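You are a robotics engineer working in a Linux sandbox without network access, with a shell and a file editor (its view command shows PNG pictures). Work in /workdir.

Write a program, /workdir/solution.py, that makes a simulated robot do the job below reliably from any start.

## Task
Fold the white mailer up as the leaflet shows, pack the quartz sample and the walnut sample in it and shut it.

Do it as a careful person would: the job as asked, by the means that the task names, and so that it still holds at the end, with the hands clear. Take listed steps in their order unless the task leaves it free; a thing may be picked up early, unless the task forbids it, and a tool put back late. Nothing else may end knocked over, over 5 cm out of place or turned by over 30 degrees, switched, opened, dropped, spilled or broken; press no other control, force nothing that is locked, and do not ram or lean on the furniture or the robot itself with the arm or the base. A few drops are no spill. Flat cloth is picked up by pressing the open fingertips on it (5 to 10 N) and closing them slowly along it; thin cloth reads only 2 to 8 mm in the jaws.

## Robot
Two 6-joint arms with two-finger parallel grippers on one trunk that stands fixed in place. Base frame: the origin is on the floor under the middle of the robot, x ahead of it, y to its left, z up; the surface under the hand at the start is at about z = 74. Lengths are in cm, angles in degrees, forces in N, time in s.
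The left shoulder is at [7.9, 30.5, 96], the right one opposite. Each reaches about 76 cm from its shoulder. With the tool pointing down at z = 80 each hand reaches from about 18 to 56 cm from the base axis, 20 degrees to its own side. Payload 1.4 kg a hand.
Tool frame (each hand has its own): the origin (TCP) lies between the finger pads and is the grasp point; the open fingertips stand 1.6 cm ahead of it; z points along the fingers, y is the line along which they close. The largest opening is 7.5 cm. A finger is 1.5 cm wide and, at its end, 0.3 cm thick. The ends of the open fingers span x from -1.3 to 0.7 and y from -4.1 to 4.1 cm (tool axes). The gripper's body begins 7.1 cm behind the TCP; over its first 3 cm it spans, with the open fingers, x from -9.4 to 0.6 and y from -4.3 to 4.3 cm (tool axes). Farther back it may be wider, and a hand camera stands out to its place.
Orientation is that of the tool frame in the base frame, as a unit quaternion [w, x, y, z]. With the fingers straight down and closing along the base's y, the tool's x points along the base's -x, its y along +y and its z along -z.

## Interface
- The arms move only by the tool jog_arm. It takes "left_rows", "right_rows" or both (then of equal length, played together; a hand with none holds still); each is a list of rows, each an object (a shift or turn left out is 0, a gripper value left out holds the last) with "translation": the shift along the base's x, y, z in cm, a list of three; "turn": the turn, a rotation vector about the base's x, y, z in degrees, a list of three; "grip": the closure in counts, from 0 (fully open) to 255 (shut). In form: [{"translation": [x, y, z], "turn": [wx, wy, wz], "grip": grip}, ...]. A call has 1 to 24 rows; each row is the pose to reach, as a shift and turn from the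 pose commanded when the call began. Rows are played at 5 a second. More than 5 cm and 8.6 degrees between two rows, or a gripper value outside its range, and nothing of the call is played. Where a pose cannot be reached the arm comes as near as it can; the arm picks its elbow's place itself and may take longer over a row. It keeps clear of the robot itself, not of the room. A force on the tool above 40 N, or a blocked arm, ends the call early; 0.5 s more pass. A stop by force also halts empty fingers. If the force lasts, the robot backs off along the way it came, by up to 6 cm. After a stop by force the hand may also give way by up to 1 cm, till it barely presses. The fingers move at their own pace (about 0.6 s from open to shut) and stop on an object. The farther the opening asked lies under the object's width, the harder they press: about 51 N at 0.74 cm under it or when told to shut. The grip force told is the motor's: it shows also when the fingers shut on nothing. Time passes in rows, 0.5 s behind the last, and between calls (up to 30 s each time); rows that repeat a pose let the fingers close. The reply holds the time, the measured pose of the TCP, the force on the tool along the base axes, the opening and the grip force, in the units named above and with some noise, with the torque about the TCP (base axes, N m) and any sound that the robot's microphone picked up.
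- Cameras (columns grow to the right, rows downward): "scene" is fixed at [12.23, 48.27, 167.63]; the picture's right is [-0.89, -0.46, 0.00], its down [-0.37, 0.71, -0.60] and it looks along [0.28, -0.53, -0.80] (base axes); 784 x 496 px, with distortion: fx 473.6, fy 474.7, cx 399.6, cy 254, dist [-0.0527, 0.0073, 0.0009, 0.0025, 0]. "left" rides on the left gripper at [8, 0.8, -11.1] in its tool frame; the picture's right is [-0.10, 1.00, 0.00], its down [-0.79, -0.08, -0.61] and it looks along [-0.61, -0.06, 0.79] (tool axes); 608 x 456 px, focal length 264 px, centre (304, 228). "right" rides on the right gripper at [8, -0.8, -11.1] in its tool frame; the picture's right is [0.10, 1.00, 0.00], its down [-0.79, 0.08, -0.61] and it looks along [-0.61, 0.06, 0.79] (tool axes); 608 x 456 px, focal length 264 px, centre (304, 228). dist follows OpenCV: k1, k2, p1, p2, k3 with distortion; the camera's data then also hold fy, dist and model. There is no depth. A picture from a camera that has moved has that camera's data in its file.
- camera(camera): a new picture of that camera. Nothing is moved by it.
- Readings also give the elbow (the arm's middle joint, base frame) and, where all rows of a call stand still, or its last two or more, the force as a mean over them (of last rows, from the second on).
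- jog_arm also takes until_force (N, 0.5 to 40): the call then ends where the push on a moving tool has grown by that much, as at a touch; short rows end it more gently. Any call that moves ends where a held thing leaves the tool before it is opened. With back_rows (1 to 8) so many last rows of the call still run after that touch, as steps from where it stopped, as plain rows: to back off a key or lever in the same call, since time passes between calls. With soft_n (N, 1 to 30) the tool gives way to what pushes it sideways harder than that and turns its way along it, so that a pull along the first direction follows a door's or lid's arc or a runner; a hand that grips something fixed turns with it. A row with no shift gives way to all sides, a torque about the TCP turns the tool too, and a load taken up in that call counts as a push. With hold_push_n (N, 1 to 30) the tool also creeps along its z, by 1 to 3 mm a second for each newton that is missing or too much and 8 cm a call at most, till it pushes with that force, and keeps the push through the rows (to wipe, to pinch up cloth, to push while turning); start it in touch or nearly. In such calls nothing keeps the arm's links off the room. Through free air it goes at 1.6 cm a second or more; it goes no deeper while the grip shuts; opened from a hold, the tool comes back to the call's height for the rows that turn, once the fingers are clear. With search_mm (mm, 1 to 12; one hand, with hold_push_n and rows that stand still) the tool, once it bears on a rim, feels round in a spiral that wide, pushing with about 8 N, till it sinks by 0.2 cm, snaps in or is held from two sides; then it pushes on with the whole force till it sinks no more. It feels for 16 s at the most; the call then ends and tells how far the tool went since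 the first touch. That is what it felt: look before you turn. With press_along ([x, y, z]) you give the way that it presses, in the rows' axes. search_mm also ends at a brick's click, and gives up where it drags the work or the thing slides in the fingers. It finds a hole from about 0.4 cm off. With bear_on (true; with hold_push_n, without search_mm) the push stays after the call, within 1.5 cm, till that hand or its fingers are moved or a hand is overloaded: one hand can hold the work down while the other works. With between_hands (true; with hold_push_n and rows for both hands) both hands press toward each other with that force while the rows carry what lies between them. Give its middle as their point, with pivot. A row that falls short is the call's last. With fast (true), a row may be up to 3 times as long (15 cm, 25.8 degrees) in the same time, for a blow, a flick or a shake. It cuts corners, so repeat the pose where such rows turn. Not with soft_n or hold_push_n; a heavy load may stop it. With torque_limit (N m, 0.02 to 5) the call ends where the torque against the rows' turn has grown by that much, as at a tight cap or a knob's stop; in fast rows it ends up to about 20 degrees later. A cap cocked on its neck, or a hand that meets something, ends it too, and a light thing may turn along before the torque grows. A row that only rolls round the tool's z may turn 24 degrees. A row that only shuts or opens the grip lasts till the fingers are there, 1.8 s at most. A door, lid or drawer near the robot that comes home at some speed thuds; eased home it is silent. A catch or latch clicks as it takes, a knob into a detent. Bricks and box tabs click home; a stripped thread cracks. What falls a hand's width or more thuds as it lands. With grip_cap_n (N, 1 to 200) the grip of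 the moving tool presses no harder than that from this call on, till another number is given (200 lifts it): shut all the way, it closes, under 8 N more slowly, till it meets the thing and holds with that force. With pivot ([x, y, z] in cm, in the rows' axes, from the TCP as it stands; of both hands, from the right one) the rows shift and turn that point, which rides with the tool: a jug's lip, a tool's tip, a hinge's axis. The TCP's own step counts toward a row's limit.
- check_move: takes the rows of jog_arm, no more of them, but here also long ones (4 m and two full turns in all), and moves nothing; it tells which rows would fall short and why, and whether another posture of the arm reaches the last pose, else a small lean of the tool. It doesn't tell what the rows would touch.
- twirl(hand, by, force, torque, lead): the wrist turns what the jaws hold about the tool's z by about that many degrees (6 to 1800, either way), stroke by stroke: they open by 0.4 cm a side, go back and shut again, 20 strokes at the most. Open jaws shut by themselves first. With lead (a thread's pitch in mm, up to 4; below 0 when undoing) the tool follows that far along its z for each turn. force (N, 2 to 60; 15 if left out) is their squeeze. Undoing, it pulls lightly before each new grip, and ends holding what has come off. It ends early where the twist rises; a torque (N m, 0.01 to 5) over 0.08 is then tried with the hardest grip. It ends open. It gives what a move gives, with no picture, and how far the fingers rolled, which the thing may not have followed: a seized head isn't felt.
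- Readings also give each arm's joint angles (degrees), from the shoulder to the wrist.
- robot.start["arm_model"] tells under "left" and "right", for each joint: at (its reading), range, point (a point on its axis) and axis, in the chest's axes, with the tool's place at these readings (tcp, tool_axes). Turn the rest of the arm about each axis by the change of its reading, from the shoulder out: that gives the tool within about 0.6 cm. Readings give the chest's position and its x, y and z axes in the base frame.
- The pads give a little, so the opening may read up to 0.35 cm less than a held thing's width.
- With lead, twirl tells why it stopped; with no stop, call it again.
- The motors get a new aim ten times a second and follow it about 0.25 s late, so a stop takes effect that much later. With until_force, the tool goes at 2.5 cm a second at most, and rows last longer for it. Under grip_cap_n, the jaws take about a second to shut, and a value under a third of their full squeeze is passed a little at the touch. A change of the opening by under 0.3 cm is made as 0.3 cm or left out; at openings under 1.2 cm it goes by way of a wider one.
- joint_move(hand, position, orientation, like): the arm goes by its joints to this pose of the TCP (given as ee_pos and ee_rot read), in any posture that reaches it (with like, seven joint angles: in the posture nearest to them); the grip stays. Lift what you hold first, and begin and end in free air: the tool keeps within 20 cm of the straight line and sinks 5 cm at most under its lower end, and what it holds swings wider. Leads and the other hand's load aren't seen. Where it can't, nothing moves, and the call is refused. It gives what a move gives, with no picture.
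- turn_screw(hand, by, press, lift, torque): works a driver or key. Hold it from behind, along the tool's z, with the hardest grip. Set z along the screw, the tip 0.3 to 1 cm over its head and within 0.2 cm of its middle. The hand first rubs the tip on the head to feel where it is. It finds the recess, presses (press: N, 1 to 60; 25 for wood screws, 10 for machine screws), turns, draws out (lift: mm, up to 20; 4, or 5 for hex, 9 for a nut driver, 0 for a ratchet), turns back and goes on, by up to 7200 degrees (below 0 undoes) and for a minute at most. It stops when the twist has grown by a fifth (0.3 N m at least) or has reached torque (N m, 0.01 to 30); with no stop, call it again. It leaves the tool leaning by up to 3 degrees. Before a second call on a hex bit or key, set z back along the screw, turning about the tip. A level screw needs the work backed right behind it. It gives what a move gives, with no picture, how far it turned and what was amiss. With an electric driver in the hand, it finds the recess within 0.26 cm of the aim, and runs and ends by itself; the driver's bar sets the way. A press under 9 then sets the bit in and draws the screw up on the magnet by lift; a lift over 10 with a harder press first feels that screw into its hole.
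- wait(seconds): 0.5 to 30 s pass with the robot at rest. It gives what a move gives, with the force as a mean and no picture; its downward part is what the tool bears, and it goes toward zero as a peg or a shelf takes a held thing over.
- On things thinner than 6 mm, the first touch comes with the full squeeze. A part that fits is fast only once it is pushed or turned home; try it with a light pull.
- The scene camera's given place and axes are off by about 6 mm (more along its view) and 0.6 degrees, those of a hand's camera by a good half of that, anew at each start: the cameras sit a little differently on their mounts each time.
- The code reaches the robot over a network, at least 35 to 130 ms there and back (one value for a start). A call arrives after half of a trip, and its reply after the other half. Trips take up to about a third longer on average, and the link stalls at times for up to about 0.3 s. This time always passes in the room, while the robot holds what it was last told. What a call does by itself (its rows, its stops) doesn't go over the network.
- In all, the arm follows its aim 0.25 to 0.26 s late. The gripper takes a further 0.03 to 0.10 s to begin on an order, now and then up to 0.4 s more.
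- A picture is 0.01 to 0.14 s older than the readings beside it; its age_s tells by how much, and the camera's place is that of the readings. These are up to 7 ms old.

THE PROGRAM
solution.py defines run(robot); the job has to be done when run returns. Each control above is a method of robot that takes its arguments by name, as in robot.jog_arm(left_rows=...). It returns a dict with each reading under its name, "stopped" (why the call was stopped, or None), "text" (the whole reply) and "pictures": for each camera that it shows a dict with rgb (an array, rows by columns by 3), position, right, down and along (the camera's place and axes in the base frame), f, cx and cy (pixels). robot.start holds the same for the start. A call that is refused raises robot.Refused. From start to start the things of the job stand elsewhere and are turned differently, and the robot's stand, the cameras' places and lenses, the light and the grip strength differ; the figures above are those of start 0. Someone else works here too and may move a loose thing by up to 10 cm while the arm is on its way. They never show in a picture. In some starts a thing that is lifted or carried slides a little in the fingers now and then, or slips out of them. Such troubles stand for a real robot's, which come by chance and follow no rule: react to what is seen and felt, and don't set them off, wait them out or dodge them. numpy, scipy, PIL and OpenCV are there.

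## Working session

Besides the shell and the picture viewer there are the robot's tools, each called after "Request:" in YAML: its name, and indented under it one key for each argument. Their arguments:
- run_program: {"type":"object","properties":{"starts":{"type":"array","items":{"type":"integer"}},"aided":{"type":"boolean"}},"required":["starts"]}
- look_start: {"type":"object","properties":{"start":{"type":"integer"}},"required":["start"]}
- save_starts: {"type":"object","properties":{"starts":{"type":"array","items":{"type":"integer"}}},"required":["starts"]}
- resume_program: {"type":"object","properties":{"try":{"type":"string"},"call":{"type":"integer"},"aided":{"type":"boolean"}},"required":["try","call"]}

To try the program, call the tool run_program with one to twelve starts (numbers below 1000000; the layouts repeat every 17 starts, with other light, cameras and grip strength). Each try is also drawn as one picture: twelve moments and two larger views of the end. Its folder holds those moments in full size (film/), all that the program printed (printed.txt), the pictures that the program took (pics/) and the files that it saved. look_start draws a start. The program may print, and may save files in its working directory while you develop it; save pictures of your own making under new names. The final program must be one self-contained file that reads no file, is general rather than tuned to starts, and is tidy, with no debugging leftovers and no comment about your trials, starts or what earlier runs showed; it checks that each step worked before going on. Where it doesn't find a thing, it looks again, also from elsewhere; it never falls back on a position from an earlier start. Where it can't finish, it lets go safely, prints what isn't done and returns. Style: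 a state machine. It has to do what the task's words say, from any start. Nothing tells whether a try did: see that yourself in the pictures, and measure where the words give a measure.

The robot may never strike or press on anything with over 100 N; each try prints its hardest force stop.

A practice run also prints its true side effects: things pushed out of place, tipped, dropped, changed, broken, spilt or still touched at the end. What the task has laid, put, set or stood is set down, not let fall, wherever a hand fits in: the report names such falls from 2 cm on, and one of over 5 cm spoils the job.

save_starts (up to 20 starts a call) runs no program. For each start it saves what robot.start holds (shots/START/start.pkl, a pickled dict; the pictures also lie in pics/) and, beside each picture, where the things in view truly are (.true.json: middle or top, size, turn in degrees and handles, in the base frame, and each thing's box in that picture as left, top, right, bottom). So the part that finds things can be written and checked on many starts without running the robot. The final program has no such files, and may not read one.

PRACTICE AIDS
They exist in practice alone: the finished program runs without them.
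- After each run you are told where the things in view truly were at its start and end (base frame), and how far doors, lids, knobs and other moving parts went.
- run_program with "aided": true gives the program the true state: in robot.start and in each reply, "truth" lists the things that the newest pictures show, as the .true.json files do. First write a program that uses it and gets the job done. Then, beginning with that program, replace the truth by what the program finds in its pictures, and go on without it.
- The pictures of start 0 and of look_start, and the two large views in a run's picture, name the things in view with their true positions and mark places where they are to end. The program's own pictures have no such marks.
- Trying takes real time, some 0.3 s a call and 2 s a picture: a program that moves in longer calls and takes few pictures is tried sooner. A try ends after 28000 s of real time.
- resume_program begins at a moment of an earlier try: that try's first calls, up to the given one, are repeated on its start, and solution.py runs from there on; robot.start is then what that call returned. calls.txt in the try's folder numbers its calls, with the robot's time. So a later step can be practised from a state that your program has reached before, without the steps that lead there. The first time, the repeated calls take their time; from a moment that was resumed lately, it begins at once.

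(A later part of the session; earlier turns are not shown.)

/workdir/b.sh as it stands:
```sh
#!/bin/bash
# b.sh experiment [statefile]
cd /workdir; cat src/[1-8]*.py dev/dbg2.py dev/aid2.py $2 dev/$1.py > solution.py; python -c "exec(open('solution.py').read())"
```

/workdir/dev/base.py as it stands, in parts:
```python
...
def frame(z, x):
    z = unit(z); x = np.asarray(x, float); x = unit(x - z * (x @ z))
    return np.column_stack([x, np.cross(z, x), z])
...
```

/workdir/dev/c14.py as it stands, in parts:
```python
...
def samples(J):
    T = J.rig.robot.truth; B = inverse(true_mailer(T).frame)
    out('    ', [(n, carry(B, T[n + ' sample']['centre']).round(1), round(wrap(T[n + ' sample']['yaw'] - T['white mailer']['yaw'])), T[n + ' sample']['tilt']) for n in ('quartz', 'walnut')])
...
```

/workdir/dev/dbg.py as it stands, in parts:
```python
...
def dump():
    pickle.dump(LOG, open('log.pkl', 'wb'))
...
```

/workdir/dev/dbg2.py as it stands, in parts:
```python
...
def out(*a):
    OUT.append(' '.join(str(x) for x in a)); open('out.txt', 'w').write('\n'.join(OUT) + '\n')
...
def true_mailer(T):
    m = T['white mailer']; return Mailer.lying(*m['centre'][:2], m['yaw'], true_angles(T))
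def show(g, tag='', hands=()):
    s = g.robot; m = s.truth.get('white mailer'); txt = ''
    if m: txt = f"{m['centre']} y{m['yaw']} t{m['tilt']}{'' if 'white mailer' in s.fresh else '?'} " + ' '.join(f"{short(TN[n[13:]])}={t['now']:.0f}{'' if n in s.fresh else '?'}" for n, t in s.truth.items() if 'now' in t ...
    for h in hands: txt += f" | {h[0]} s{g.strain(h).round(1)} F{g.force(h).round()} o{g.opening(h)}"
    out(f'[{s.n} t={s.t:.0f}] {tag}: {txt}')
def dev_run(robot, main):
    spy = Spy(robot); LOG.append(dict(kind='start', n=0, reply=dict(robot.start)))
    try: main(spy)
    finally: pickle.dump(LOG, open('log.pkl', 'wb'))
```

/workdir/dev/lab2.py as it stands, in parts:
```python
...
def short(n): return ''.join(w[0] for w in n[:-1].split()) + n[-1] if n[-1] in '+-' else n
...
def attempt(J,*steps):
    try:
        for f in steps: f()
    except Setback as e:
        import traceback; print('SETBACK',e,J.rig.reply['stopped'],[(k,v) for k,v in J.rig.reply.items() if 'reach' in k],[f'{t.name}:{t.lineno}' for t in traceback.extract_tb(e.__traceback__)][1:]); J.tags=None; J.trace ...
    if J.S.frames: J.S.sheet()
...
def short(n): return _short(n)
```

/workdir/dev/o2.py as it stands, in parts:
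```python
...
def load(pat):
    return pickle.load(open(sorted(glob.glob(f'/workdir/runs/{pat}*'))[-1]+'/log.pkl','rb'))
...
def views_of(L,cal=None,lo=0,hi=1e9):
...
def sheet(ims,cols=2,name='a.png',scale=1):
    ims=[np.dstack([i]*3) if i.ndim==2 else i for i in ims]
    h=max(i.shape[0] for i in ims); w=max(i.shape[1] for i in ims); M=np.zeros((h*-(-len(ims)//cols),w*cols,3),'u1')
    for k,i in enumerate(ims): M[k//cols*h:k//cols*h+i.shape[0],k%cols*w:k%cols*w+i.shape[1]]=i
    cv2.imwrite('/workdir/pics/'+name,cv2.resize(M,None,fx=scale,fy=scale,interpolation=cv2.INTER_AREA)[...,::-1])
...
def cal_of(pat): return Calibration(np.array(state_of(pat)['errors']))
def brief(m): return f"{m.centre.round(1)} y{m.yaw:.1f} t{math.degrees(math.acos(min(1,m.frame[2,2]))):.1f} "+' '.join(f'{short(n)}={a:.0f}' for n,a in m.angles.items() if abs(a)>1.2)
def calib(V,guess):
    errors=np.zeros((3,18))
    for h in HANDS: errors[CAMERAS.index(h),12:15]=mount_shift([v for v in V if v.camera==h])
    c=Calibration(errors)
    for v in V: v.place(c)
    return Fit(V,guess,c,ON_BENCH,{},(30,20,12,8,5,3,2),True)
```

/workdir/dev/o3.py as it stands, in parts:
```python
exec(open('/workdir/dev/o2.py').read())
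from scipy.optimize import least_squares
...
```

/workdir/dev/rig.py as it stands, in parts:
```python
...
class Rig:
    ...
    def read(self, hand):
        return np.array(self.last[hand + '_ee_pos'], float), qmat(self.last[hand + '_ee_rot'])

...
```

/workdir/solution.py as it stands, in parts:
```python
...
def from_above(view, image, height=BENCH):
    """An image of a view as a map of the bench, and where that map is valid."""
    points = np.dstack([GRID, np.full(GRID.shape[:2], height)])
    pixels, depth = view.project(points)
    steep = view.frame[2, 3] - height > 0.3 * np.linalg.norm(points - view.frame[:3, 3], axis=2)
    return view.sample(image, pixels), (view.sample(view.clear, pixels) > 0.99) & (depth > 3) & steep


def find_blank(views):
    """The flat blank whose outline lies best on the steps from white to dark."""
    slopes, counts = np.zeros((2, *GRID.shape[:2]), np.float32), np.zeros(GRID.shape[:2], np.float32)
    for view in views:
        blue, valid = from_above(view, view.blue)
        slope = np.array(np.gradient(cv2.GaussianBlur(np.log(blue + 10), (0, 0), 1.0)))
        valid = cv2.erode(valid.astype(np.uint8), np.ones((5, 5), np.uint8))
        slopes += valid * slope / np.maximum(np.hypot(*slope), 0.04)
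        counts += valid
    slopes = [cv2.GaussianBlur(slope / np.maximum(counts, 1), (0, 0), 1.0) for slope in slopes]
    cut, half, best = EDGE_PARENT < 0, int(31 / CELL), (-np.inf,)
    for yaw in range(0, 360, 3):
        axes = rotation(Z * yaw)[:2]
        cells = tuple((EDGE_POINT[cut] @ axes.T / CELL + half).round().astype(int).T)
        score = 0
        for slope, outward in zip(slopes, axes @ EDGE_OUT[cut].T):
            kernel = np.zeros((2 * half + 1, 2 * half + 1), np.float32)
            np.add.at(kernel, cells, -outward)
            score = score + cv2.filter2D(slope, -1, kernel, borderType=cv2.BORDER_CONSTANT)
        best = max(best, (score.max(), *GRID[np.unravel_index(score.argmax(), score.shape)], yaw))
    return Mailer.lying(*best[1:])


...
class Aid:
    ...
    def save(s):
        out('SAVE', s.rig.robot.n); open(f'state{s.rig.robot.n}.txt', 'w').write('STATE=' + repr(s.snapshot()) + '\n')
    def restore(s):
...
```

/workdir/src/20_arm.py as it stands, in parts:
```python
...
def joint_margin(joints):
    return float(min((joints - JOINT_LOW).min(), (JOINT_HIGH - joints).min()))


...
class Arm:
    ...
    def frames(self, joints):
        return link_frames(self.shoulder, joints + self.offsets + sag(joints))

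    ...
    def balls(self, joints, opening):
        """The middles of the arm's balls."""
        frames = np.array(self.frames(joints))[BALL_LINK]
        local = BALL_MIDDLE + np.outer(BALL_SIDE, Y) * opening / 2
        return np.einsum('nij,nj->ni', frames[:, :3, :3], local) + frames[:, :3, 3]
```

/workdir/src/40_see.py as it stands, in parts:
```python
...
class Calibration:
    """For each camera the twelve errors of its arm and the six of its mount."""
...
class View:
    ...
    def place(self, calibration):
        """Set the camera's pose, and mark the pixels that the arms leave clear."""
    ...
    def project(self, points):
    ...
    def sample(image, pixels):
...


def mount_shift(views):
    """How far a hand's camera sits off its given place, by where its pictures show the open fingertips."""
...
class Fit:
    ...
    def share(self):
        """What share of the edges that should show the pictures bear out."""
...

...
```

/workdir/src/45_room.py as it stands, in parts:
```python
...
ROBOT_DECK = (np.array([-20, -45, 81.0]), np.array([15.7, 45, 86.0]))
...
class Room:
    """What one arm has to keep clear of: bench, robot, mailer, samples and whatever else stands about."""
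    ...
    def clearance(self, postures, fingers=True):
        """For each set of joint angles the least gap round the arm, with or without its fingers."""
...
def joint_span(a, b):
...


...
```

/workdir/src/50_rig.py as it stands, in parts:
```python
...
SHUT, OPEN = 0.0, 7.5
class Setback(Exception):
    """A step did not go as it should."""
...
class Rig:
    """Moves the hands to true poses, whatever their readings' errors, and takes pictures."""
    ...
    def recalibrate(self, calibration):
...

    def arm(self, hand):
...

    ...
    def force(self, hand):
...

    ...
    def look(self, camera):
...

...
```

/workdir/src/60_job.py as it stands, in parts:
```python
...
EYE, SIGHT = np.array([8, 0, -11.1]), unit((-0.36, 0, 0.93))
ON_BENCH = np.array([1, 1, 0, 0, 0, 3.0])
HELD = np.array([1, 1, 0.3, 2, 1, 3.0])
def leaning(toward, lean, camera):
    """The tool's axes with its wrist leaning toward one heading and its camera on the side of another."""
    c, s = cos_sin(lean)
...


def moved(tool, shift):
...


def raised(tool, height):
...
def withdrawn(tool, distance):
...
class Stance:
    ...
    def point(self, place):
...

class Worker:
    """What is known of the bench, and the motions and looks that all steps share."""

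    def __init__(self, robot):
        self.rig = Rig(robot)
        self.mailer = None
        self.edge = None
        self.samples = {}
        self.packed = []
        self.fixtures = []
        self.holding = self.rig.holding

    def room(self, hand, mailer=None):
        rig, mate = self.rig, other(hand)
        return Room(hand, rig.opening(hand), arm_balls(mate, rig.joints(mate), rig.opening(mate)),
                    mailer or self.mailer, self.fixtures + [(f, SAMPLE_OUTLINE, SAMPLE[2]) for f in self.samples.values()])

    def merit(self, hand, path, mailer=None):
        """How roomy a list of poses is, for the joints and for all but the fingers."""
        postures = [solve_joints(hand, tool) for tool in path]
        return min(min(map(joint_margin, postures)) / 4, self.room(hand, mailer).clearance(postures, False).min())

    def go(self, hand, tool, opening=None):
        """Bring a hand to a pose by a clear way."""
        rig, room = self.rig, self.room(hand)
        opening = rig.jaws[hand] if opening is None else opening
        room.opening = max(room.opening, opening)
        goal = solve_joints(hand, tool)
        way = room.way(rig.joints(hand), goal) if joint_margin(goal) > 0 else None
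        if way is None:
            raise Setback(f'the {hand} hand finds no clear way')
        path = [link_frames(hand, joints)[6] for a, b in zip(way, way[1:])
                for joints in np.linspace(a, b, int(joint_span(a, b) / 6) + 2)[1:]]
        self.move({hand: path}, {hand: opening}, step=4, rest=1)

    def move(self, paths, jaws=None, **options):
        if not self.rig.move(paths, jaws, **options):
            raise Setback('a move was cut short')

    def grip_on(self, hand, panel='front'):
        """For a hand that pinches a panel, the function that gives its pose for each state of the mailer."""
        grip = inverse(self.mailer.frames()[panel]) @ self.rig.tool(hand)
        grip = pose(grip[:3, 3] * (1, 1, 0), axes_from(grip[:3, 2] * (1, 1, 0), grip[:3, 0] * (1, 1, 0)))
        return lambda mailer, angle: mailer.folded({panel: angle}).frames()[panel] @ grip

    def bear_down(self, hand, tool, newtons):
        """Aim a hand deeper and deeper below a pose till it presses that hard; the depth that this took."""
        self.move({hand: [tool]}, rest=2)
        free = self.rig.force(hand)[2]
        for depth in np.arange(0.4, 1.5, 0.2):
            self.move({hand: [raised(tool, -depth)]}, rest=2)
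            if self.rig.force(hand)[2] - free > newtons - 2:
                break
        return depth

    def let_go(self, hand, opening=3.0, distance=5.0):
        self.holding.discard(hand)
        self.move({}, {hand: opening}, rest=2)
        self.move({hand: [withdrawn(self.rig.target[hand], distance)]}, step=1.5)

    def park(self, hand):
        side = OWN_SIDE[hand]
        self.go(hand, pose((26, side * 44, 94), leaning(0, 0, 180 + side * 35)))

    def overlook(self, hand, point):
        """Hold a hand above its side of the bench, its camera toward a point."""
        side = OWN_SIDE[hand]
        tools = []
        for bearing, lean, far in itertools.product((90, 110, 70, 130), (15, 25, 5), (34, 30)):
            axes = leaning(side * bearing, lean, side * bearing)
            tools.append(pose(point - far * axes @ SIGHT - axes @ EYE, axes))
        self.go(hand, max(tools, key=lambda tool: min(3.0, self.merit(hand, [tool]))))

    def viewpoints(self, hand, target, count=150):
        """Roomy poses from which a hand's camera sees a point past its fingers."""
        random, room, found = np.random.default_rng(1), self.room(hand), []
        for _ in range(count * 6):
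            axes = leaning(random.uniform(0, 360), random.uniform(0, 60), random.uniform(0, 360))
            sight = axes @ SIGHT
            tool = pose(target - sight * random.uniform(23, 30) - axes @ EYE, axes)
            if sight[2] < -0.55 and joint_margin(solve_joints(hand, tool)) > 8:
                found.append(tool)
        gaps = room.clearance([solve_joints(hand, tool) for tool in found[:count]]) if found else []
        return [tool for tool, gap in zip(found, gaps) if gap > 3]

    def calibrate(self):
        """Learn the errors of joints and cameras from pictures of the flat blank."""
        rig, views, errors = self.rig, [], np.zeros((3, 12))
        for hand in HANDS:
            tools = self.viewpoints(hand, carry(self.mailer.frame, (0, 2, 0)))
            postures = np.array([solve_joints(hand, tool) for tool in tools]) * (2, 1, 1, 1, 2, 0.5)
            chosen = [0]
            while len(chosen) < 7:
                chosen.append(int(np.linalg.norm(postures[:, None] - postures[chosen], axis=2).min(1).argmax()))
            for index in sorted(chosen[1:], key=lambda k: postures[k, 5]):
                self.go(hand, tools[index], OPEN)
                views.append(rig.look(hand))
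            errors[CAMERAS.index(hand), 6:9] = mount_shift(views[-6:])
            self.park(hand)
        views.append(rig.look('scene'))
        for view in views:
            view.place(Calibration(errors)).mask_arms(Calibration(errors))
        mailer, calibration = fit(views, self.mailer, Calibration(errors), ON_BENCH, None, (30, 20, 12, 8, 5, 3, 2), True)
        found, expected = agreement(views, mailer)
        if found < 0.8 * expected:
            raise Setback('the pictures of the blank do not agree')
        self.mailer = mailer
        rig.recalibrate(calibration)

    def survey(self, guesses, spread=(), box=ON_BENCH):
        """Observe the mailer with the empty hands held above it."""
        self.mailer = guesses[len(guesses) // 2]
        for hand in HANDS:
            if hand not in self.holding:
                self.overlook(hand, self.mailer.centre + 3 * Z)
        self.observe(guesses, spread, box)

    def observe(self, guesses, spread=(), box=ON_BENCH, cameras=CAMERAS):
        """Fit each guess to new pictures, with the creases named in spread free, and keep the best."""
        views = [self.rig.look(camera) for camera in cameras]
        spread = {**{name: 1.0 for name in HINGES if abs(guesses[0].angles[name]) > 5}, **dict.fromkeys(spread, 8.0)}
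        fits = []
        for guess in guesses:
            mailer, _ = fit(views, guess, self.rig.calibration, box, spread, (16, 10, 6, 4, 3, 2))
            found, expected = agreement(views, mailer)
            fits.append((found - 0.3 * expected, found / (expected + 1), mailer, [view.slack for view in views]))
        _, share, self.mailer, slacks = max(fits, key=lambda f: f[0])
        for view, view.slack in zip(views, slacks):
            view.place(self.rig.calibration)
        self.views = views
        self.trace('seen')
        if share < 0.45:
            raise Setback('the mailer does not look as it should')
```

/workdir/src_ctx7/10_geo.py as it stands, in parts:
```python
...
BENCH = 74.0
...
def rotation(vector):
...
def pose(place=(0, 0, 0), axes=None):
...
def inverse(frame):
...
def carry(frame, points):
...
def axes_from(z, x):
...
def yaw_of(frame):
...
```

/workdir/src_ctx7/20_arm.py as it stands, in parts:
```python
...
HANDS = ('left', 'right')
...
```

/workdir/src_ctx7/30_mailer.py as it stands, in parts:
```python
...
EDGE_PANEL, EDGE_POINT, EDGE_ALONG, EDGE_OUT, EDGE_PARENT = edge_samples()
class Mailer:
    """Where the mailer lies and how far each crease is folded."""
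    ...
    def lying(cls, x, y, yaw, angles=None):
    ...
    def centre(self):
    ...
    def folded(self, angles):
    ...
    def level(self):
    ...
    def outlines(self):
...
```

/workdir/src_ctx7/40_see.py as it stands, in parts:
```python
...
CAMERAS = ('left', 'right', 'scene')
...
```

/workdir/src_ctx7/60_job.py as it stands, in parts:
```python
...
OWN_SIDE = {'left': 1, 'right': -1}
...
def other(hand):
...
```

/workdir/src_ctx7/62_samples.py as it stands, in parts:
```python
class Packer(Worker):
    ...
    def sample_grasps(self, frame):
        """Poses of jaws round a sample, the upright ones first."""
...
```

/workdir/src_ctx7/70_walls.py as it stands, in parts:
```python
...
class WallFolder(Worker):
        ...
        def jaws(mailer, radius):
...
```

View /workdir/pics/a.png

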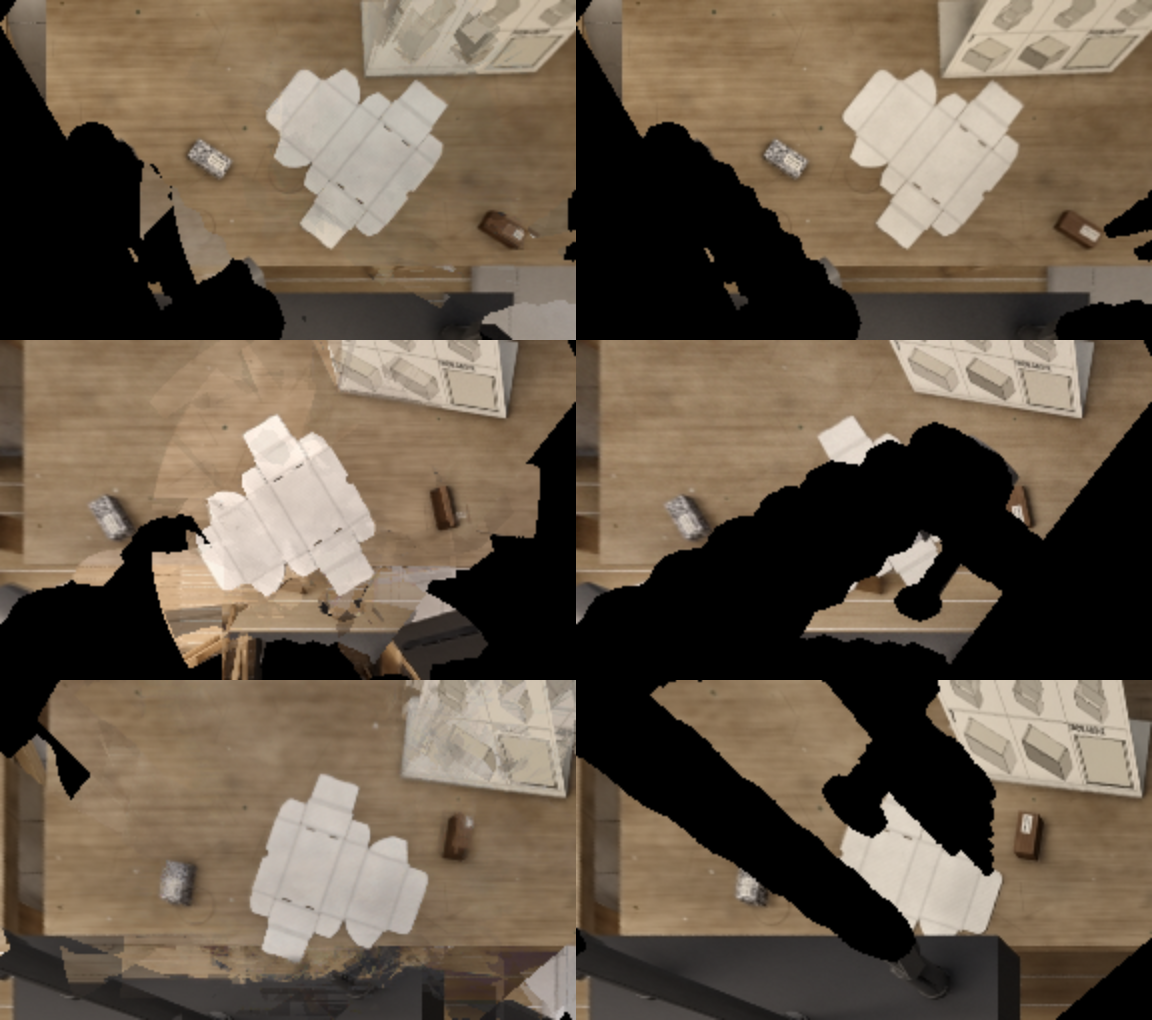

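```bash
cd /workdir && cat > src/42_find.py <<'E'
# ------------------------------------------------------------------ searching the bench

SAMPLE = np.array([10.0, 5.0, 1.8])
SAMPLE_OUTLINE = np.array([(5, 2.5, 0), (-5, 2.5, 0), (-5, -2.5, 0), (5, -2.5, 0)], float)
CELL = 0.5
GRID = np.stack([*np.meshgrid(np.arange(5, 90, CELL), np.arange(-72, 72, CELL), indexing='ij')], -1)


def from_above(view, image, height=BENCH):
    """An image of a view as a map of the bench, and where that map is valid."""
    points = np.dstack([GRID, np.full(GRID.shape[:2], height)])
    pixels, depth = view.project(points)
    steep = view.frame[2, 3] - height > 0.3 * np.linalg.norm(points - view.frame[:3, 3], axis=2)
    return view.sample(image, pixels), (view.sample(view.clear, pixels) > 0.99) & (depth > 3) & steep


def map_value(image, points):
    cells = np.clip(((points[..., :2] - GRID[0, 0]) / CELL).round().astype(int), 0, np.array(image.shape[:2]) - 1)
    return image[cells[..., 0], cells[..., 1]]


def distance_map(marked):
    return CELL * cv2.distanceTransform((~marked).astype(np.uint8), cv2.DIST_L2, 3).clip(0, 1000)


def footprint(outlines):
    """The cells of the map that lie under any of these convex outlines."""
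    covered = np.zeros(GRID.shape[:2], np.uint8)
    for outline in outlines:
        cv2.fillConvexPoly(covered, ((outline[:, :2] - GRID[0, 0]) / CELL).round().astype(np.int32)[:, ::-1].copy(), 1)
    return covered > 0


def tints(view, height=BENCH):
    """A map of a view's brightness, redness and yellowness as they differ from the bench's, and where it is valid."""
    rgb, valid = from_above(view, view.rgb, height)
    red, green, blue = np.moveaxis(np.log(rgb.astype(np.float32) + 5), -1, 0)
    tint = np.dstack([green, red - green, green - blue])
    near = tint[valid & (GRID[..., 0] > 32) & (GRID[..., 0] < 70) & (np.abs(GRID[..., 1]) < 56)]
    if len(near) < 500:
        return tint, valid & False
    warmth = near[:, 1] + near[:, 2]
    return tint - np.median(near[warmth > np.percentile(warmth, 85) - 0.12], 0), valid


def find_blank(views):
    """The flat blank whose outline lies best on the steps from white to dark."""
    slopes, counts = np.zeros((2, *GRID.shape[:2]), np.float32), np.zeros(GRID.shape[:2], np.float32)
    for view in views:
        blue, valid = from_above(view, view.blue)
        slope = np.array(np.gradient(cv2.GaussianBlur(np.log(blue + 10), (0, 0), 1.0)))
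        valid = cv2.erode(valid.astype(np.uint8), np.ones((5, 5), np.uint8))
        slopes += valid * slope / np.maximum(np.hypot(*slope), 0.04)
        counts += valid
    slopes = [cv2.GaussianBlur(slope / np.maximum(counts, 1), (0, 0), 1.0) for slope in slopes]
    cut, half, best = EDGE_PARENT < 0, int(31 / CELL), (-np.inf,)
    for yaw in range(0, 360, 3):
        axes = rotation(Z * yaw)[:2]
        cells = tuple((EDGE_POINT[cut] @ axes.T / CELL + half).round().astype(int).T)
        score = 0
        for slope, outward in zip(slopes, axes @ EDGE_OUT[cut].T):
            kernel = np.zeros((2 * half + 1, 2 * half + 1), np.float32)
            np.add.at(kernel, cells, -outward)
            score = score + cv2.filter2D(slope, -1, kernel, borderType=cv2.BORDER_CONSTANT)
        best = max(best, (score.max(), *GRID[np.unravel_index(score.argmax(), score.shape)], yaw))
    return Mailer.lying(*best[1:])


def edge_profiles(views, covered):
    profiles = []
    for view in views:
        tint, valid = tints(view)
        valid = (valid & ~covered)
        valid = (valid[2:] & valid[:-2]).reshape(len(tint) - 2, -1, 16)
        steps = (tint[2:] - tint[:-2]).reshape(len(tint) - 2, -1, 16, 3)
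        size = np.abs(np.median(steps, 2)) @ (1, 2, 2)
        profiles.append(np.where(valid.all(2), size, np.nan)[:, 4:-4])
    return profiles


E
sed -i '/^SAMPLE = /d; /^SAMPLE_OUTLINE = /d' src/60_job.py
cat > /tmp/a.py <<'E'
exec(open('/workdir/dev/o2.py').read())
import warnings; warnings.simplefilter('ignore')
import matplotlib; matplotlib.use('Agg'); import matplotlib.pyplot as P
D={}
fig,ax=P.subplots(3,3,figsize=(13,9))
for a,(pat,edge) in zip(ax.flat,(('048_start0',22.7),('048_start2',18),('048_start4',32),('049_start7',23),('049_start12',25),('049_start2',18),('022_start3',23.5),('022_start11',19),('022_start16',23.5))):
    L=load(pat)
    V=views_of(L,None,0,38 if pat[2]=='8' else 1e9)
    try: cal=Calibration(pickle.load(open(f'/tmp/{pat}.err','rb')))
    except Exception:
        f=calib([v for v in V if v.camera!='scene' or v.n>3],true_mailer(V[-1].truth)); cal=f.calibration; pickle.dump(cal.errors,open(f'/tmp/{pat}.err','wb'))
    for v in V: v.place(cal)
    m=true_mailer(V[-1].truth); cov=distance_map(footprint(m.outlines().values()))<1.5
    Pf=np.concatenate(edge_profiles([v for v in V if v.camera!='scene'],cov),1)
    x=GRID[1:-1,0,0]
    a.plot(x,np.nanmedian(Pf,1),label='med'); a.plot(x,np.nanmean(np.minimum(Pf,0.15),1),label='cap'); a.plot(x,np.nanpercentile(Pf,25,1),label='q25'); a.axvline(edge,c='k',lw=.5); a.set_xlim(12,42); a.set_ylim(0,.3); a.set_title(f'{pat} n={np.isfinite(Pf[int((edge-5)*2)]).sum()}')
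P.tight_layout(); P.savefig('/workdir/pics/a.png',dpi=70)
E
python /tmp/a.py 2>&1 | tail -5
```

```text
Traceback (most recent call last):
  File "/tmp/a.py", line 3, in <module>
    import matplotlib; matplotlib.use('Agg'); import matplotlib.pyplot as P
    ^^^^^^^^^^^^^^^^^
ModuleNotFoundError: No module named 'matplotlib'
```

```bash
cd /workdir && cat > /tmp/a.py <<'E'
exec(open('/workdir/dev/o2.py').read())
import warnings; warnings.simplefilter('ignore')
def plot(x,ys,mark,title,lim=(12,42),top=.3):
    im=np.full((200,380,3),255,'u1')
    for y,c in zip(ys,((255,0,0),(0,160,0),(0,0,255))):
        p=np.c_[(x-lim[0])/(lim[1]-lim[0])*380,199-np.nan_to_num(y)/top*200].astype(np.int32); cv2.polylines(im,[p],False,c,1,cv2.LINE_AA)
    k=int((mark-lim[0])/(lim[1]-lim[0])*380); cv2.line(im,(k,0),(k,200),(0,0,0),1); cv2.putText(im,title,(180,14),0,.45,(0,0,0),1); im[:,0]=0; im[0]=0
    return im
ims=[]
for pat,edge in (('048_start0',22.7),('048_start2',18),('048_start4',32),('049_start7',23),('049_start12',25),('049_start2',18),('022_start3',23.5),('022_start11',19),('022_start16',23.5)):
    L=load(pat)
    V=views_of(L,None,0,38 if pat[2]=='8' else 1e9)
    try: cal=Calibration(pickle.load(open(f'/tmp/{pat}.err','rb')))
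    except Exception:
        f=calib([v for v in V if v.camera!='scene' or v.n>3],true_mailer(V[-1].truth)); cal=f.calibration; pickle.dump(cal.errors,open(f'/tmp/{pat}.err','wb'))
    for v in V: v.place(cal)
    m=true_mailer(V[-1].truth); cov=distance_map(footprint(m.outlines().values()))<1.5
    Pf=np.concatenate(edge_profiles([v for v in V if v.camera!='scene'],cov),1)
    x=GRID[1:-1,0,0]
    ims.append(plot(x,[np.nanmedian(Pf,1),np.nanmean(np.minimum(Pf,0.15),1),np.nanpercentile(Pf,25,1)],edge,f'{pat} n={np.isfinite(Pf[int((edge-5)*2)]).sum()}'))
sheet(ims,3)
E
python /tmp/a.py 2>&1 | tail -5
```

```text
(no output)
```

View /workdir/pics/a.png

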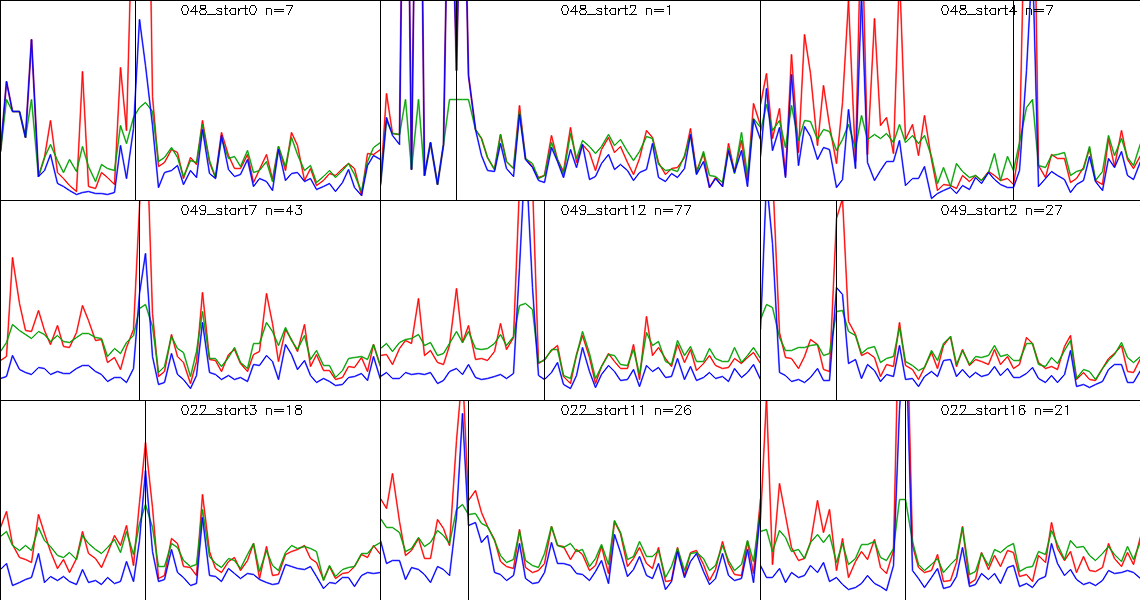

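```bash
cd /workdir && python - <<'E'
s=open('src/42_find.py').read()
s=s[:s.index('def edge_profiles')]
s+='''def find_edge(views, covered):
    """The x of the bench's front edge: the last step in colour that the views agree on; None if they show none."""
    steps = []
    for view in views:
        tint, valid = tints(view)
        valid = ((valid & ~covered)[2:] & (valid & ~covered)[:-2]).reshape(len(tint) - 2, -1, 16).all(2)
        step = np.abs(np.median((tint[2:] - tint[:-2]).reshape(*valid.shape, 16, 3), 2)) @ (1, 2, 2)
        steps.append(np.where(valid, step, -1)[:, 3:-3])
    profile = np.array([np.percentile(row[row >= 0], 30) if (row >= 0).sum() > 4 else 0 for row in np.hstack(steps)])
    xs = GRID[1:-1, 0, 0]
    rows = np.flatnonzero((xs > ROBOT_DECK[1][0] + 1) & (xs < 42))
    leads = [min(profile[k], 0.3) + profile[k] / 100 - profile[k + 3:rows[-1] + 8].max() for k in rows]
    top = rows[np.argmax(leads)] + np.arange(-1, 2)
    return float(np.average(xs[top], weights=profile[top] ** 2)) if max(leads) > 0.03 else None


def find_clutter(views, covered):
    """The cells under anything large: every view that has them shows no wood there."""
    pale, seen = np.ones(GRID.shape[:2], bool), np.zeros(GRID.shape[:2], bool)
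    for view in views:
        tint, valid = tints(view)
        pale &= ~valid | (cv2.blur(tint[..., 1] + tint[..., 2], (3, 3)) < -0.12)
        seen |= valid
    pale = (pale & seen & ~covered & (GRID[..., 0] > 42) & (np.abs(GRID[..., 1]) < 58)).astype(np.uint8)
    pale = cv2.morphologyEx(pale, cv2.MORPH_CLOSE, np.ones((5, 5), np.uint8))
    return cv2.morphologyEx(pale, cv2.MORPH_OPEN, np.ones((17, 17), np.uint8)) > 0


def find_samples(views, covered):
    """Blocks of a sample's size whose colour is not the bench's, the plainest first."""
    height = BENCH + SAMPLE[2] / 2
    odd, counts = np.zeros((2, *GRID.shape[:2]), np.float32)
    for view in views:
        tint, valid = tints(view, height)
        weight = (valid & ~covered) / (np.linalg.norm(GRID - view.frame[:2, 3], axis=2) + 15) ** 2
        odd += weight * np.clip(np.abs(tint[..., 1]) / 0.06 + np.abs(tint[..., 0]) - 0.4, 0, 1)
        counts += weight
    odd = np.where(counts > 0, odd / (counts + 1e-9), 0.3).astype(np.float32)
    offsets, yaws, scores = GRID[:37, :37] - GRID[18, 18], np.arange(0, 180, 4), []
    for yaw in yaws:
        beyond = (np.abs(offsets @ rotation(Z * yaw)[:2, :2]) - SAMPLE[:2] / 2).max(-1)
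        inside, ring = np.clip(0.5 - beyond, 0, 1), np.clip(np.minimum(beyond, 2.5 - beyond), 0, 1)
        scores.append(cv2.filter2D(odd, -1, (inside / inside.sum() - ring / ring.sum()).astype(np.float32)))
    scores, found = np.array(scores), []
    while scores.max() > SCORE:
        turn, *cell = np.unravel_index(scores.argmax(), scores.shape)
        found.append(pose((*GRID[tuple(cell)], height), rotation(Z * yaws[turn]))); SC.append(scores.max())
        scores[:, np.linalg.norm(GRID - GRID[tuple(cell)], axis=2) < 6] = 0
    return found
SCORE=0.3; SC=[]


'''
open('src/42_find.py','w').write(s)
E
cat > /tmp/a.py <<'E'
exec(open('/workdir/dev/o2.py').read())
ims=[]
for pat,edge in (('048_start0',22.7),('048_start2',18),('048_start4',32),('049_start7',23),('049_start12',25),('049_start2',18),('022_start3',23.5),('022_start11',19),('022_start16',23.5)):
    L=load(pat)
    V=views_of(L,Calibration(pickle.load(open(f'/tmp/{pat}.err','rb'))),0,38 if pat[2]=='8' else 1e9)
    T=V[-1].truth; m=true_mailer(T); cov=distance_map(footprint(m.outlines().values()))<1.5
    t=time.time(); e=find_edge([v for v in V if v.camera!='scene'],cov); cl=find_clutter(V,cov); SC.clear()
    S=find_samples(V,cov|(distance_map(cl)<3)|(GRID[...,0]<(e or edge)+.5)|(np.abs(GRID[...,1])>60))
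    print(pat,e,round(time.time()-t,1),[(s[:2,3],round(yaw_of(s)),round(float(c),2)) for s,c in zip(S,SC)][:4],[(T[n+' sample']['centre'][:2],T[n+' sample']['yaw']%180) for n in('quartz','walnut') if n+' sample' in T])
    s=[v for v in V if v.camera=='scene'][-1]; p,ok=from_above(s,s.rgb); p=p*ok[...,None]; p[cl,0]=255;p[cl,1]//=2; ims.append(p[::-1,::-1])
sheet(ims,3)
E
python /tmp/a.py 2>&1 | tail -9
```

```text
048_start0 23.08853235490482 0.6 [(array([49.5, 19.5]), 60, 0.74), (array([32.5, -51.5]), 64, 0.54), (array([72, -23.5]), 88, 0.32), (array([75, -35.5]), 0, 0.32)] [([49.8, 19.7], 56.0), ([32.3, -52.7], 58.0)]
048_start2 41.67191494861752 0.5 [(array([46, -17]), 112, 0.52), (array([62, -22]), 28, 0.46), (array([89.5, 35]), 88, 0.42), (array([89, -14]), 88, 0.4)] [([28.4, 30.8], 176.0), ([45.6, -16.3], 115.0)]
048_start4 33.3720702754782 0.5 [(array([45, 43.5]), 28, 0.62), (array([47.5, -40]), 12, 0.6), (array([41.5, 38.5]), 124, 0.31)] [([44.7, 41.6], 31.0), ([47.5, -38.9], 12.0)]
049_start7 23.33652586476574 1.1 [(array([38.5, 26]), 172, 0.62), (array([49.5, -42.5]), 172, 0.54), (array([89.5, -39]), 88, 0.34)] [([38.4, 25.5], 172.0), ([49.9, -42.0], 172.0)]
049_start12 23.52823331978446 1.1 [(array([58.5, 35.5]), 40, 0.67), (array([37.5, -33]), 140, 0.6), (array([77.5, -58]), 0, 0.46), (array([54, 31.5]), 44, 0.37)] [([57.8, 34.8], 38.0), ([37.7, -33.0], 138.0)]
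049_start2 18.192545582985478 1.1 [(array([28, 31]), 0, 0.74), (array([45.5, -16.5]), 116, 0.62), (array([89, -42]), 116, 0.36)] [([28.4, 30.8], 176.0), ([45.6, -16.3], 115.0)]
022_start3 23.45496603416816 0.8 [(array([44.5, -48.5]), 0, 0.6), (array([45.5, 29]), 72, 0.46), (array([51.5, 28]), 80, 0.37), (array([35, 59.5]), 0, 0.36)] [([47.6, 28.5], 165.0), ([44.5, -50.4], 4.0)]
022_start11 18.455891600385375 0.8 [(array([36, 32.5]), 152, 0.55), (array([41.5, -40.5]), 32, 0.52), (array([21, 55.5]), 88, 0.35), (array([89.5, 36]), 76, 0.34)] [([35.7, 31.2], 153.0), ([42.3, -41.6], 35.0)]
022_start16 23.354475240589533 0.8 [(array([32.5, 26]), 116, 0.64), (array([41.5, -30]), 112, 0.58), (array([28, -58]), 160, 0.49), (array([44, -35.5]), 108, 0.35)] [([33.2, 24.8], 121.0), ([42.0, -31.1], 116.0)]
```

View /workdir/pics/a.png

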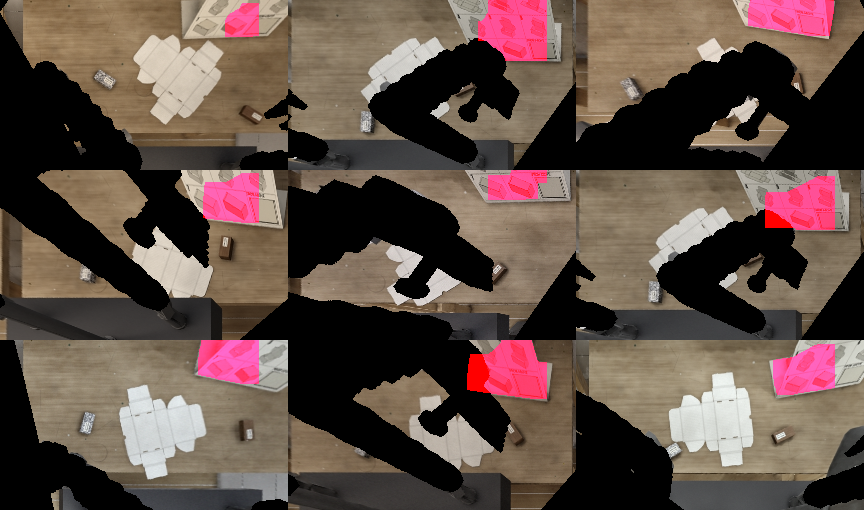

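```bash
cd /workdir && python - <<'E'
s=open('src/60_job.py').read()
a=s.index('class Worker:')
s=s[:a]+'''class Worker:
    """What is known of the bench, and the motions and looks that all steps share."""

    def __init__(self, robot):
        self.rig = Rig(robot)
        self.mailer = None
        self.edge = None
        self.clutter = distance_map(GRID[..., 0] > 57)
        self.samples = {}
        self.packed = []
        self.holding = self.rig.holding

    def room(self, hand, mailer=None):
        rig, mate = self.rig, other(hand)
        return Room(rig.arm(hand), rig.opening(hand), rig.arm(mate).balls(rig.joints(mate), rig.opening(mate)),
                    mailer or self.mailer, self.samples.values(), self.clutter)

    def merit(self, hand, path, mailer=None):
        """How roomy a list of poses is, for the joints and for all but the fingers."""
        postures = [self.rig.arm(hand).joints(tool) for tool in path]
        return min(min(map(joint_margin, postures)) / 4, self.room(hand, mailer).clearance(postures, False).min())

    def go(self, hand, tool, opening=None):
        """Bring a hand to a pose by a clear way."""
        rig, room = self.rig, self.room(hand)
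        opening = rig.jaws[hand] if opening is None else opening
        room.opening = max(room.opening, opening)
        goal = room.arm.joints(tool)
        way = room.way(rig.joints(hand), goal) if joint_margin(goal) > 0 else None
        if way is None:
            raise Setback(f'the {hand} hand finds no clear way')
        path = [room.arm.tool(joints) for a, b in zip(way, way[1:])
                for joints in np.linspace(a, b, int(joint_span(a, b) / 6) + 2)[1:]]
        self.move({hand: path}, {hand: opening}, step=4, rest=1)

    def move(self, paths, jaws=None, **options):
        if not self.rig.move(paths, jaws, **options):
            raise Setback('a move was cut short')

    def grip_on(self, hand, panel='front'):
        """For a hand that pinches a panel, the function that gives its pose for each state of the mailer."""
        grip = inverse(self.mailer.frames()[panel]) @ self.rig.tool(hand)
        grip = pose(grip[:3, 3] * (1, 1, 0), axes_from(grip[:3, 2] * (1, 1, 0), grip[:3, 0] * (1, 1, 0)))
        return lambda mailer, angle: mailer.folded({panel: angle}).frames()[panel] @ grip

    def bear_down(self, hand, tool, newtons):
        """Aim a hand deeper and deeper below a pose till it presses that hard; the depth that this took."""
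        self.move({hand: [tool]}, rest=2)
        free = self.rig.force(hand)[2]
        for depth in np.arange(0.4, 1.5, 0.2):
            self.move({hand: [raised(tool, -depth)]}, rest=2)
            if self.rig.force(hand)[2] - free > newtons - 2:
                break
        return depth

    def let_go(self, hand, opening=3.0, distance=5.0):
        self.holding.discard(hand)
        self.move({}, {hand: opening}, rest=2)
        self.move({hand: [withdrawn(self.rig.target[hand], distance)]}, step=1.5)

    def park(self, hand):
        side = OWN_SIDE[hand]
        self.go(hand, pose((26, side * 44, 94), leaning(0, 0, 180 + side * 35)))

    def overlook(self, hand, point, opening=None):
        """Hold a hand above its side of the bench, its camera toward a point."""
        side = OWN_SIDE[hand]
        tools = []
        for bearing, lean, far in itertools.product((90, 110, 70, 130, 160), (15, 25, 5), (34, 30)):
            axes = leaning(side * bearing, lean, side * bearing)
            tools.append(pose(point - far * axes @ SIGHT - axes @ EYE, axes))
        self.go(hand, max(tools, key=lambda tool: min(3.0, self.merit(hand, [tool]))), opening)

    def survey(self, creases=None):
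        """Observe the mailer with the empty hands held above it."""
        for hand in HANDS:
            if hand not in self.holding:
                self.overlook(hand, self.mailer.centre + 3 * Z)
        self.observe(creases)

    def observe(self, creases=None, places=None):
        """Fit the mailer to new pictures, with the named creases free.

        Each crease's angle, and where the mailer is, may come with several guesses: the best fit is kept."""
        creases, box = creases or {}, HELD if self.holding or places else ON_BENCH
        self.views = [self.rig.look(camera) for camera in CAMERAS]
        spread = {name: 8.0 if name in creases else 1.0 * (abs(angle) > 5) for name, angle in self.mailer.angles.items()}

        def best_of(guesses, **options):
            return max((Fit(self.views, guess, self.rig.calibration, box, spread, **options) for guess in guesses),
                       key=lambda fit: fit.score)
        fit = best_of(places or [self.mailer if self.holding else self.mailer.level()])
        if fit.share() < 0.5 and not self.holding:
            around = [self.mailer.level().moved(pose((x, y, 0))) for x, y in itertools.product(range(-10, 11, 4), repeat=2)]
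            fit = best_of([fit.mailer, best_of(around, reaches=(30, 20, 12, 6)).mailer])
        for name, angles in creases.items():
            if angles:
                fit = best_of([fit.mailer.folded({name: angle}) for angle in angles])
        self.fit = fit
        self.trace('seen')
        if fit.share() < 0.45:
            raise Setback('the mailer does not look as it should')
        self.mailer = fit.mailer


class Explorer(Worker):
    """Finds what is on the bench, and the robot's own errors."""

    def look_round(self, spots):
        views = []
        for x, y in spots:
            for hand in HANDS:
                self.overlook(hand, np.array([x, OWN_SIDE[hand] * y, BENCH]), OPEN)
            views += [self.rig.look(hand) for hand in HANDS]
        return views

    def covered(self):
        """The cells of the map on and just round the mailer."""
        return distance_map(footprint(self.mailer.outlines().values())) < 1.5

    def viewpoints(self, hand, count):
        """Roomy poses, as unlike as may be, from which a hand's camera sees the blank past its fingers."""
        random, room, postures = np.random.default_rng(1), self.room(hand), []
        for _ in range(900):
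            axes = leaning(random.uniform(0, 360), random.uniform(0, 60), random.uniform(0, 360))
            sight = axes @ SIGHT
            tool = pose(carry(self.mailer.frame, 2 * Y) - sight * random.uniform(23, 30) - axes @ EYE, axes)
            joints = room.arm.joints(tool)
            if sight[2] < -0.55 and joint_margin(joints) > 8 and room.clearance([joints])[0] > 3.5:
                postures.append(joints)
        if len(postures) <= count:
            raise Setback(f'the {hand} hand cannot look at the blank')
        spread, chosen = np.array(postures) * (2, 1, 1, 1, 2, 0.5), [0]
        while len(chosen) <= count:
            chosen.append(int(np.linalg.norm(spread[:, None] - spread[chosen], axis=2).min(1).argmax()))
        return [room.arm.tool(postures[k]) for k in sorted(chosen[1:], key=lambda k: postures[k][5])]

    def calibrate(self):
        """Learn the errors of joints and cameras from pictures of the flat blank."""
        rig, views, errors = self.rig, [], np.zeros((3, 18))
        self.park(HANDS[1])
        for index, hand in enumerate(HANDS):
            for tool in self.viewpoints(hand, 8):
                self.go(hand, tool, OPEN)
                views.append(rig.look(hand))
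            errors[index, 12:15] = mount_shift(views[-8:])
            self.park(hand)
        views.append(rig.look('scene'))
        first = Calibration(errors)
        views = [view.place(first) for view in views]
        fit = Fit(views, find_blank(views), first, ON_BENCH, {}, (30, 20, 12, 8, 5, 3, 2), calibrate=True)
        self.fit, self.views = fit, views
        self.trace('seen')
        if fit.share() < 0.75:
            raise Setback('the pictures of the blank do not agree')
        self.mailer = fit.mailer
        rig.recalibrate(fit.calibration)
        return views

    def explore(self):
        views = self.look_round([(38, 40), (40, 14)]) + [self.rig.look('scene')]
        self.mailer = find_blank(views)
        self.clutter = distance_map(find_clutter(views, self.covered()))
        views += self.calibrate()
        views = [view.place(self.rig.calibration) for view in views]
        self.all_views = views


'''
open('src/60_job.py','w').write(s)
s=open('src/42_find.py').read()
s=s.replace("(cv2.blur(tint[..., 1] + tint[..., 2], (3, 3)) < -0.12)","(cv2.blur(tint[..., 1], (3, 3)) < -0.05)")
open('src/42_find.py','w').write(s)
E
cat > dev/aid2.py <<'E'
class Aid:
    fit = None
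    def trace(s, tag, hands=HANDS):
        if tag == 'seen':
            m = s.fit.mailer; out(f"      seen {m.centre.round(1)} y{m.yaw:.1f} t{math.degrees(math.acos(min(1, m.frame[2, 2]))):.0f} " + ' '.join(f'{short(n)}={a:.0f}' for n, a in m.angles.items() if abs(a) > 1.5 and not (HIDE and n[:3] not in ('lid', 'tuc', 'win') and abs(a - 90) < 4.5)), f'({s.fit.share():.2f} of {len(s.fit.sure)})'); hands = ()
        show(s.rig, tag, hands)
    def snapshot(s):
        if s.mailer is None: return None
        return dict(errors=s.rig.calibration.errors.round(3).tolist(), frame=s.mailer.frame.round(5).tolist(), angles={k: round(float(a), 1) for k, a in s.mailer.angles.items()}, edge=s.edge, packed=list(s.packed), command={h: c.round(5).tolist() for h, c in s.rig.command.items()}, target={h: c.round(5).tolist() for h, c in s.rig.target.items()}, holding=list(s.holding), jaws={h: float(j) for h, j in s.rig.jaws.items()}, samples={k: f.round(4).tolist() for k, f in s.samples.items()}, clutter=[(k, int(np.flatnonzero(r)[0]), int(np.flatnonzero(r)[-1])) for k, r in enumerate(s.clutter == 0) if r.any()])
    def save(s):
        out('SAVE', s.rig.robot.n); open(f'state{s.rig.robot.n}.txt', 'w').write('STATE=' + repr(s.snapshot()) + '\n')
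    def restore(s):
        s.rig.calibration = Calibration(np.array(STATE['errors'])); s.mailer = Mailer(np.array(STATE['frame']), STATE['angles']); s.edge = STATE['edge']; s.packed = list(STATE.get('packed', ())); s.holding.update(STATE.get('holding', ()))
        s.rig.command = {h: np.array(c) for h, c in STATE['command'].items()}; s.rig.target = {h: np.array(c) for h, c in STATE['target'].items()}; s.rig.jaws = STATE['jaws']; s.samples = {k: np.array(f) for k, f in STATE['samples'].items()}
        m = np.zeros(GRID.shape[:2], bool)
        for k, a, b in STATE['clutter']: m[k, a:b + 1] = True
        s.clutter = distance_map(m)
    def peek(s, tag, cameras=('left', 'right')):
        for c in cameras: s.rig.robot.camera(camera=c)
        s.trace(tag)
def make(robot, *bases):
    J = type('J', (Aid, *bases), {})(robot); robot.job = J
    if 'STATE' in globals(): J.restore()
    return J
def run(robot):
    def guarded(spy):
        try: main(spy)
        except Exception as e:
            import traceback; out('FAIL', repr(e), [f'{t.name}:{t.lineno}' for t in traceback.extract_tb(e.__traceback__)][2:])
        for c in CAMERAS: spy.camera(camera=c)
    dev_run(robot, guarded)
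E
cat > dev/c16.py <<'E'
def main(robot):
    J = make(robot, Packer, Explorer); J.explore()
    T = robot.truth
    for n, h in (('quartz', 'left'), ('walnut', 'right')):
        t = T[n + ' sample']; f = pose(t['centre'], rotation(Z * t['yaw']))
        g = max(J.sample_grasps(f), key=lambda g: min(3, J.merit(h, [raised(g, 8), g])))
        J.go(h, raised(g, 8), OPEN); J.rig.look(h); J.move({h: [raised(g, 5)]}, rest=1); J.rig.look(h); J.park(h)
E
./b.sh c16
```

```text
(no output)
```

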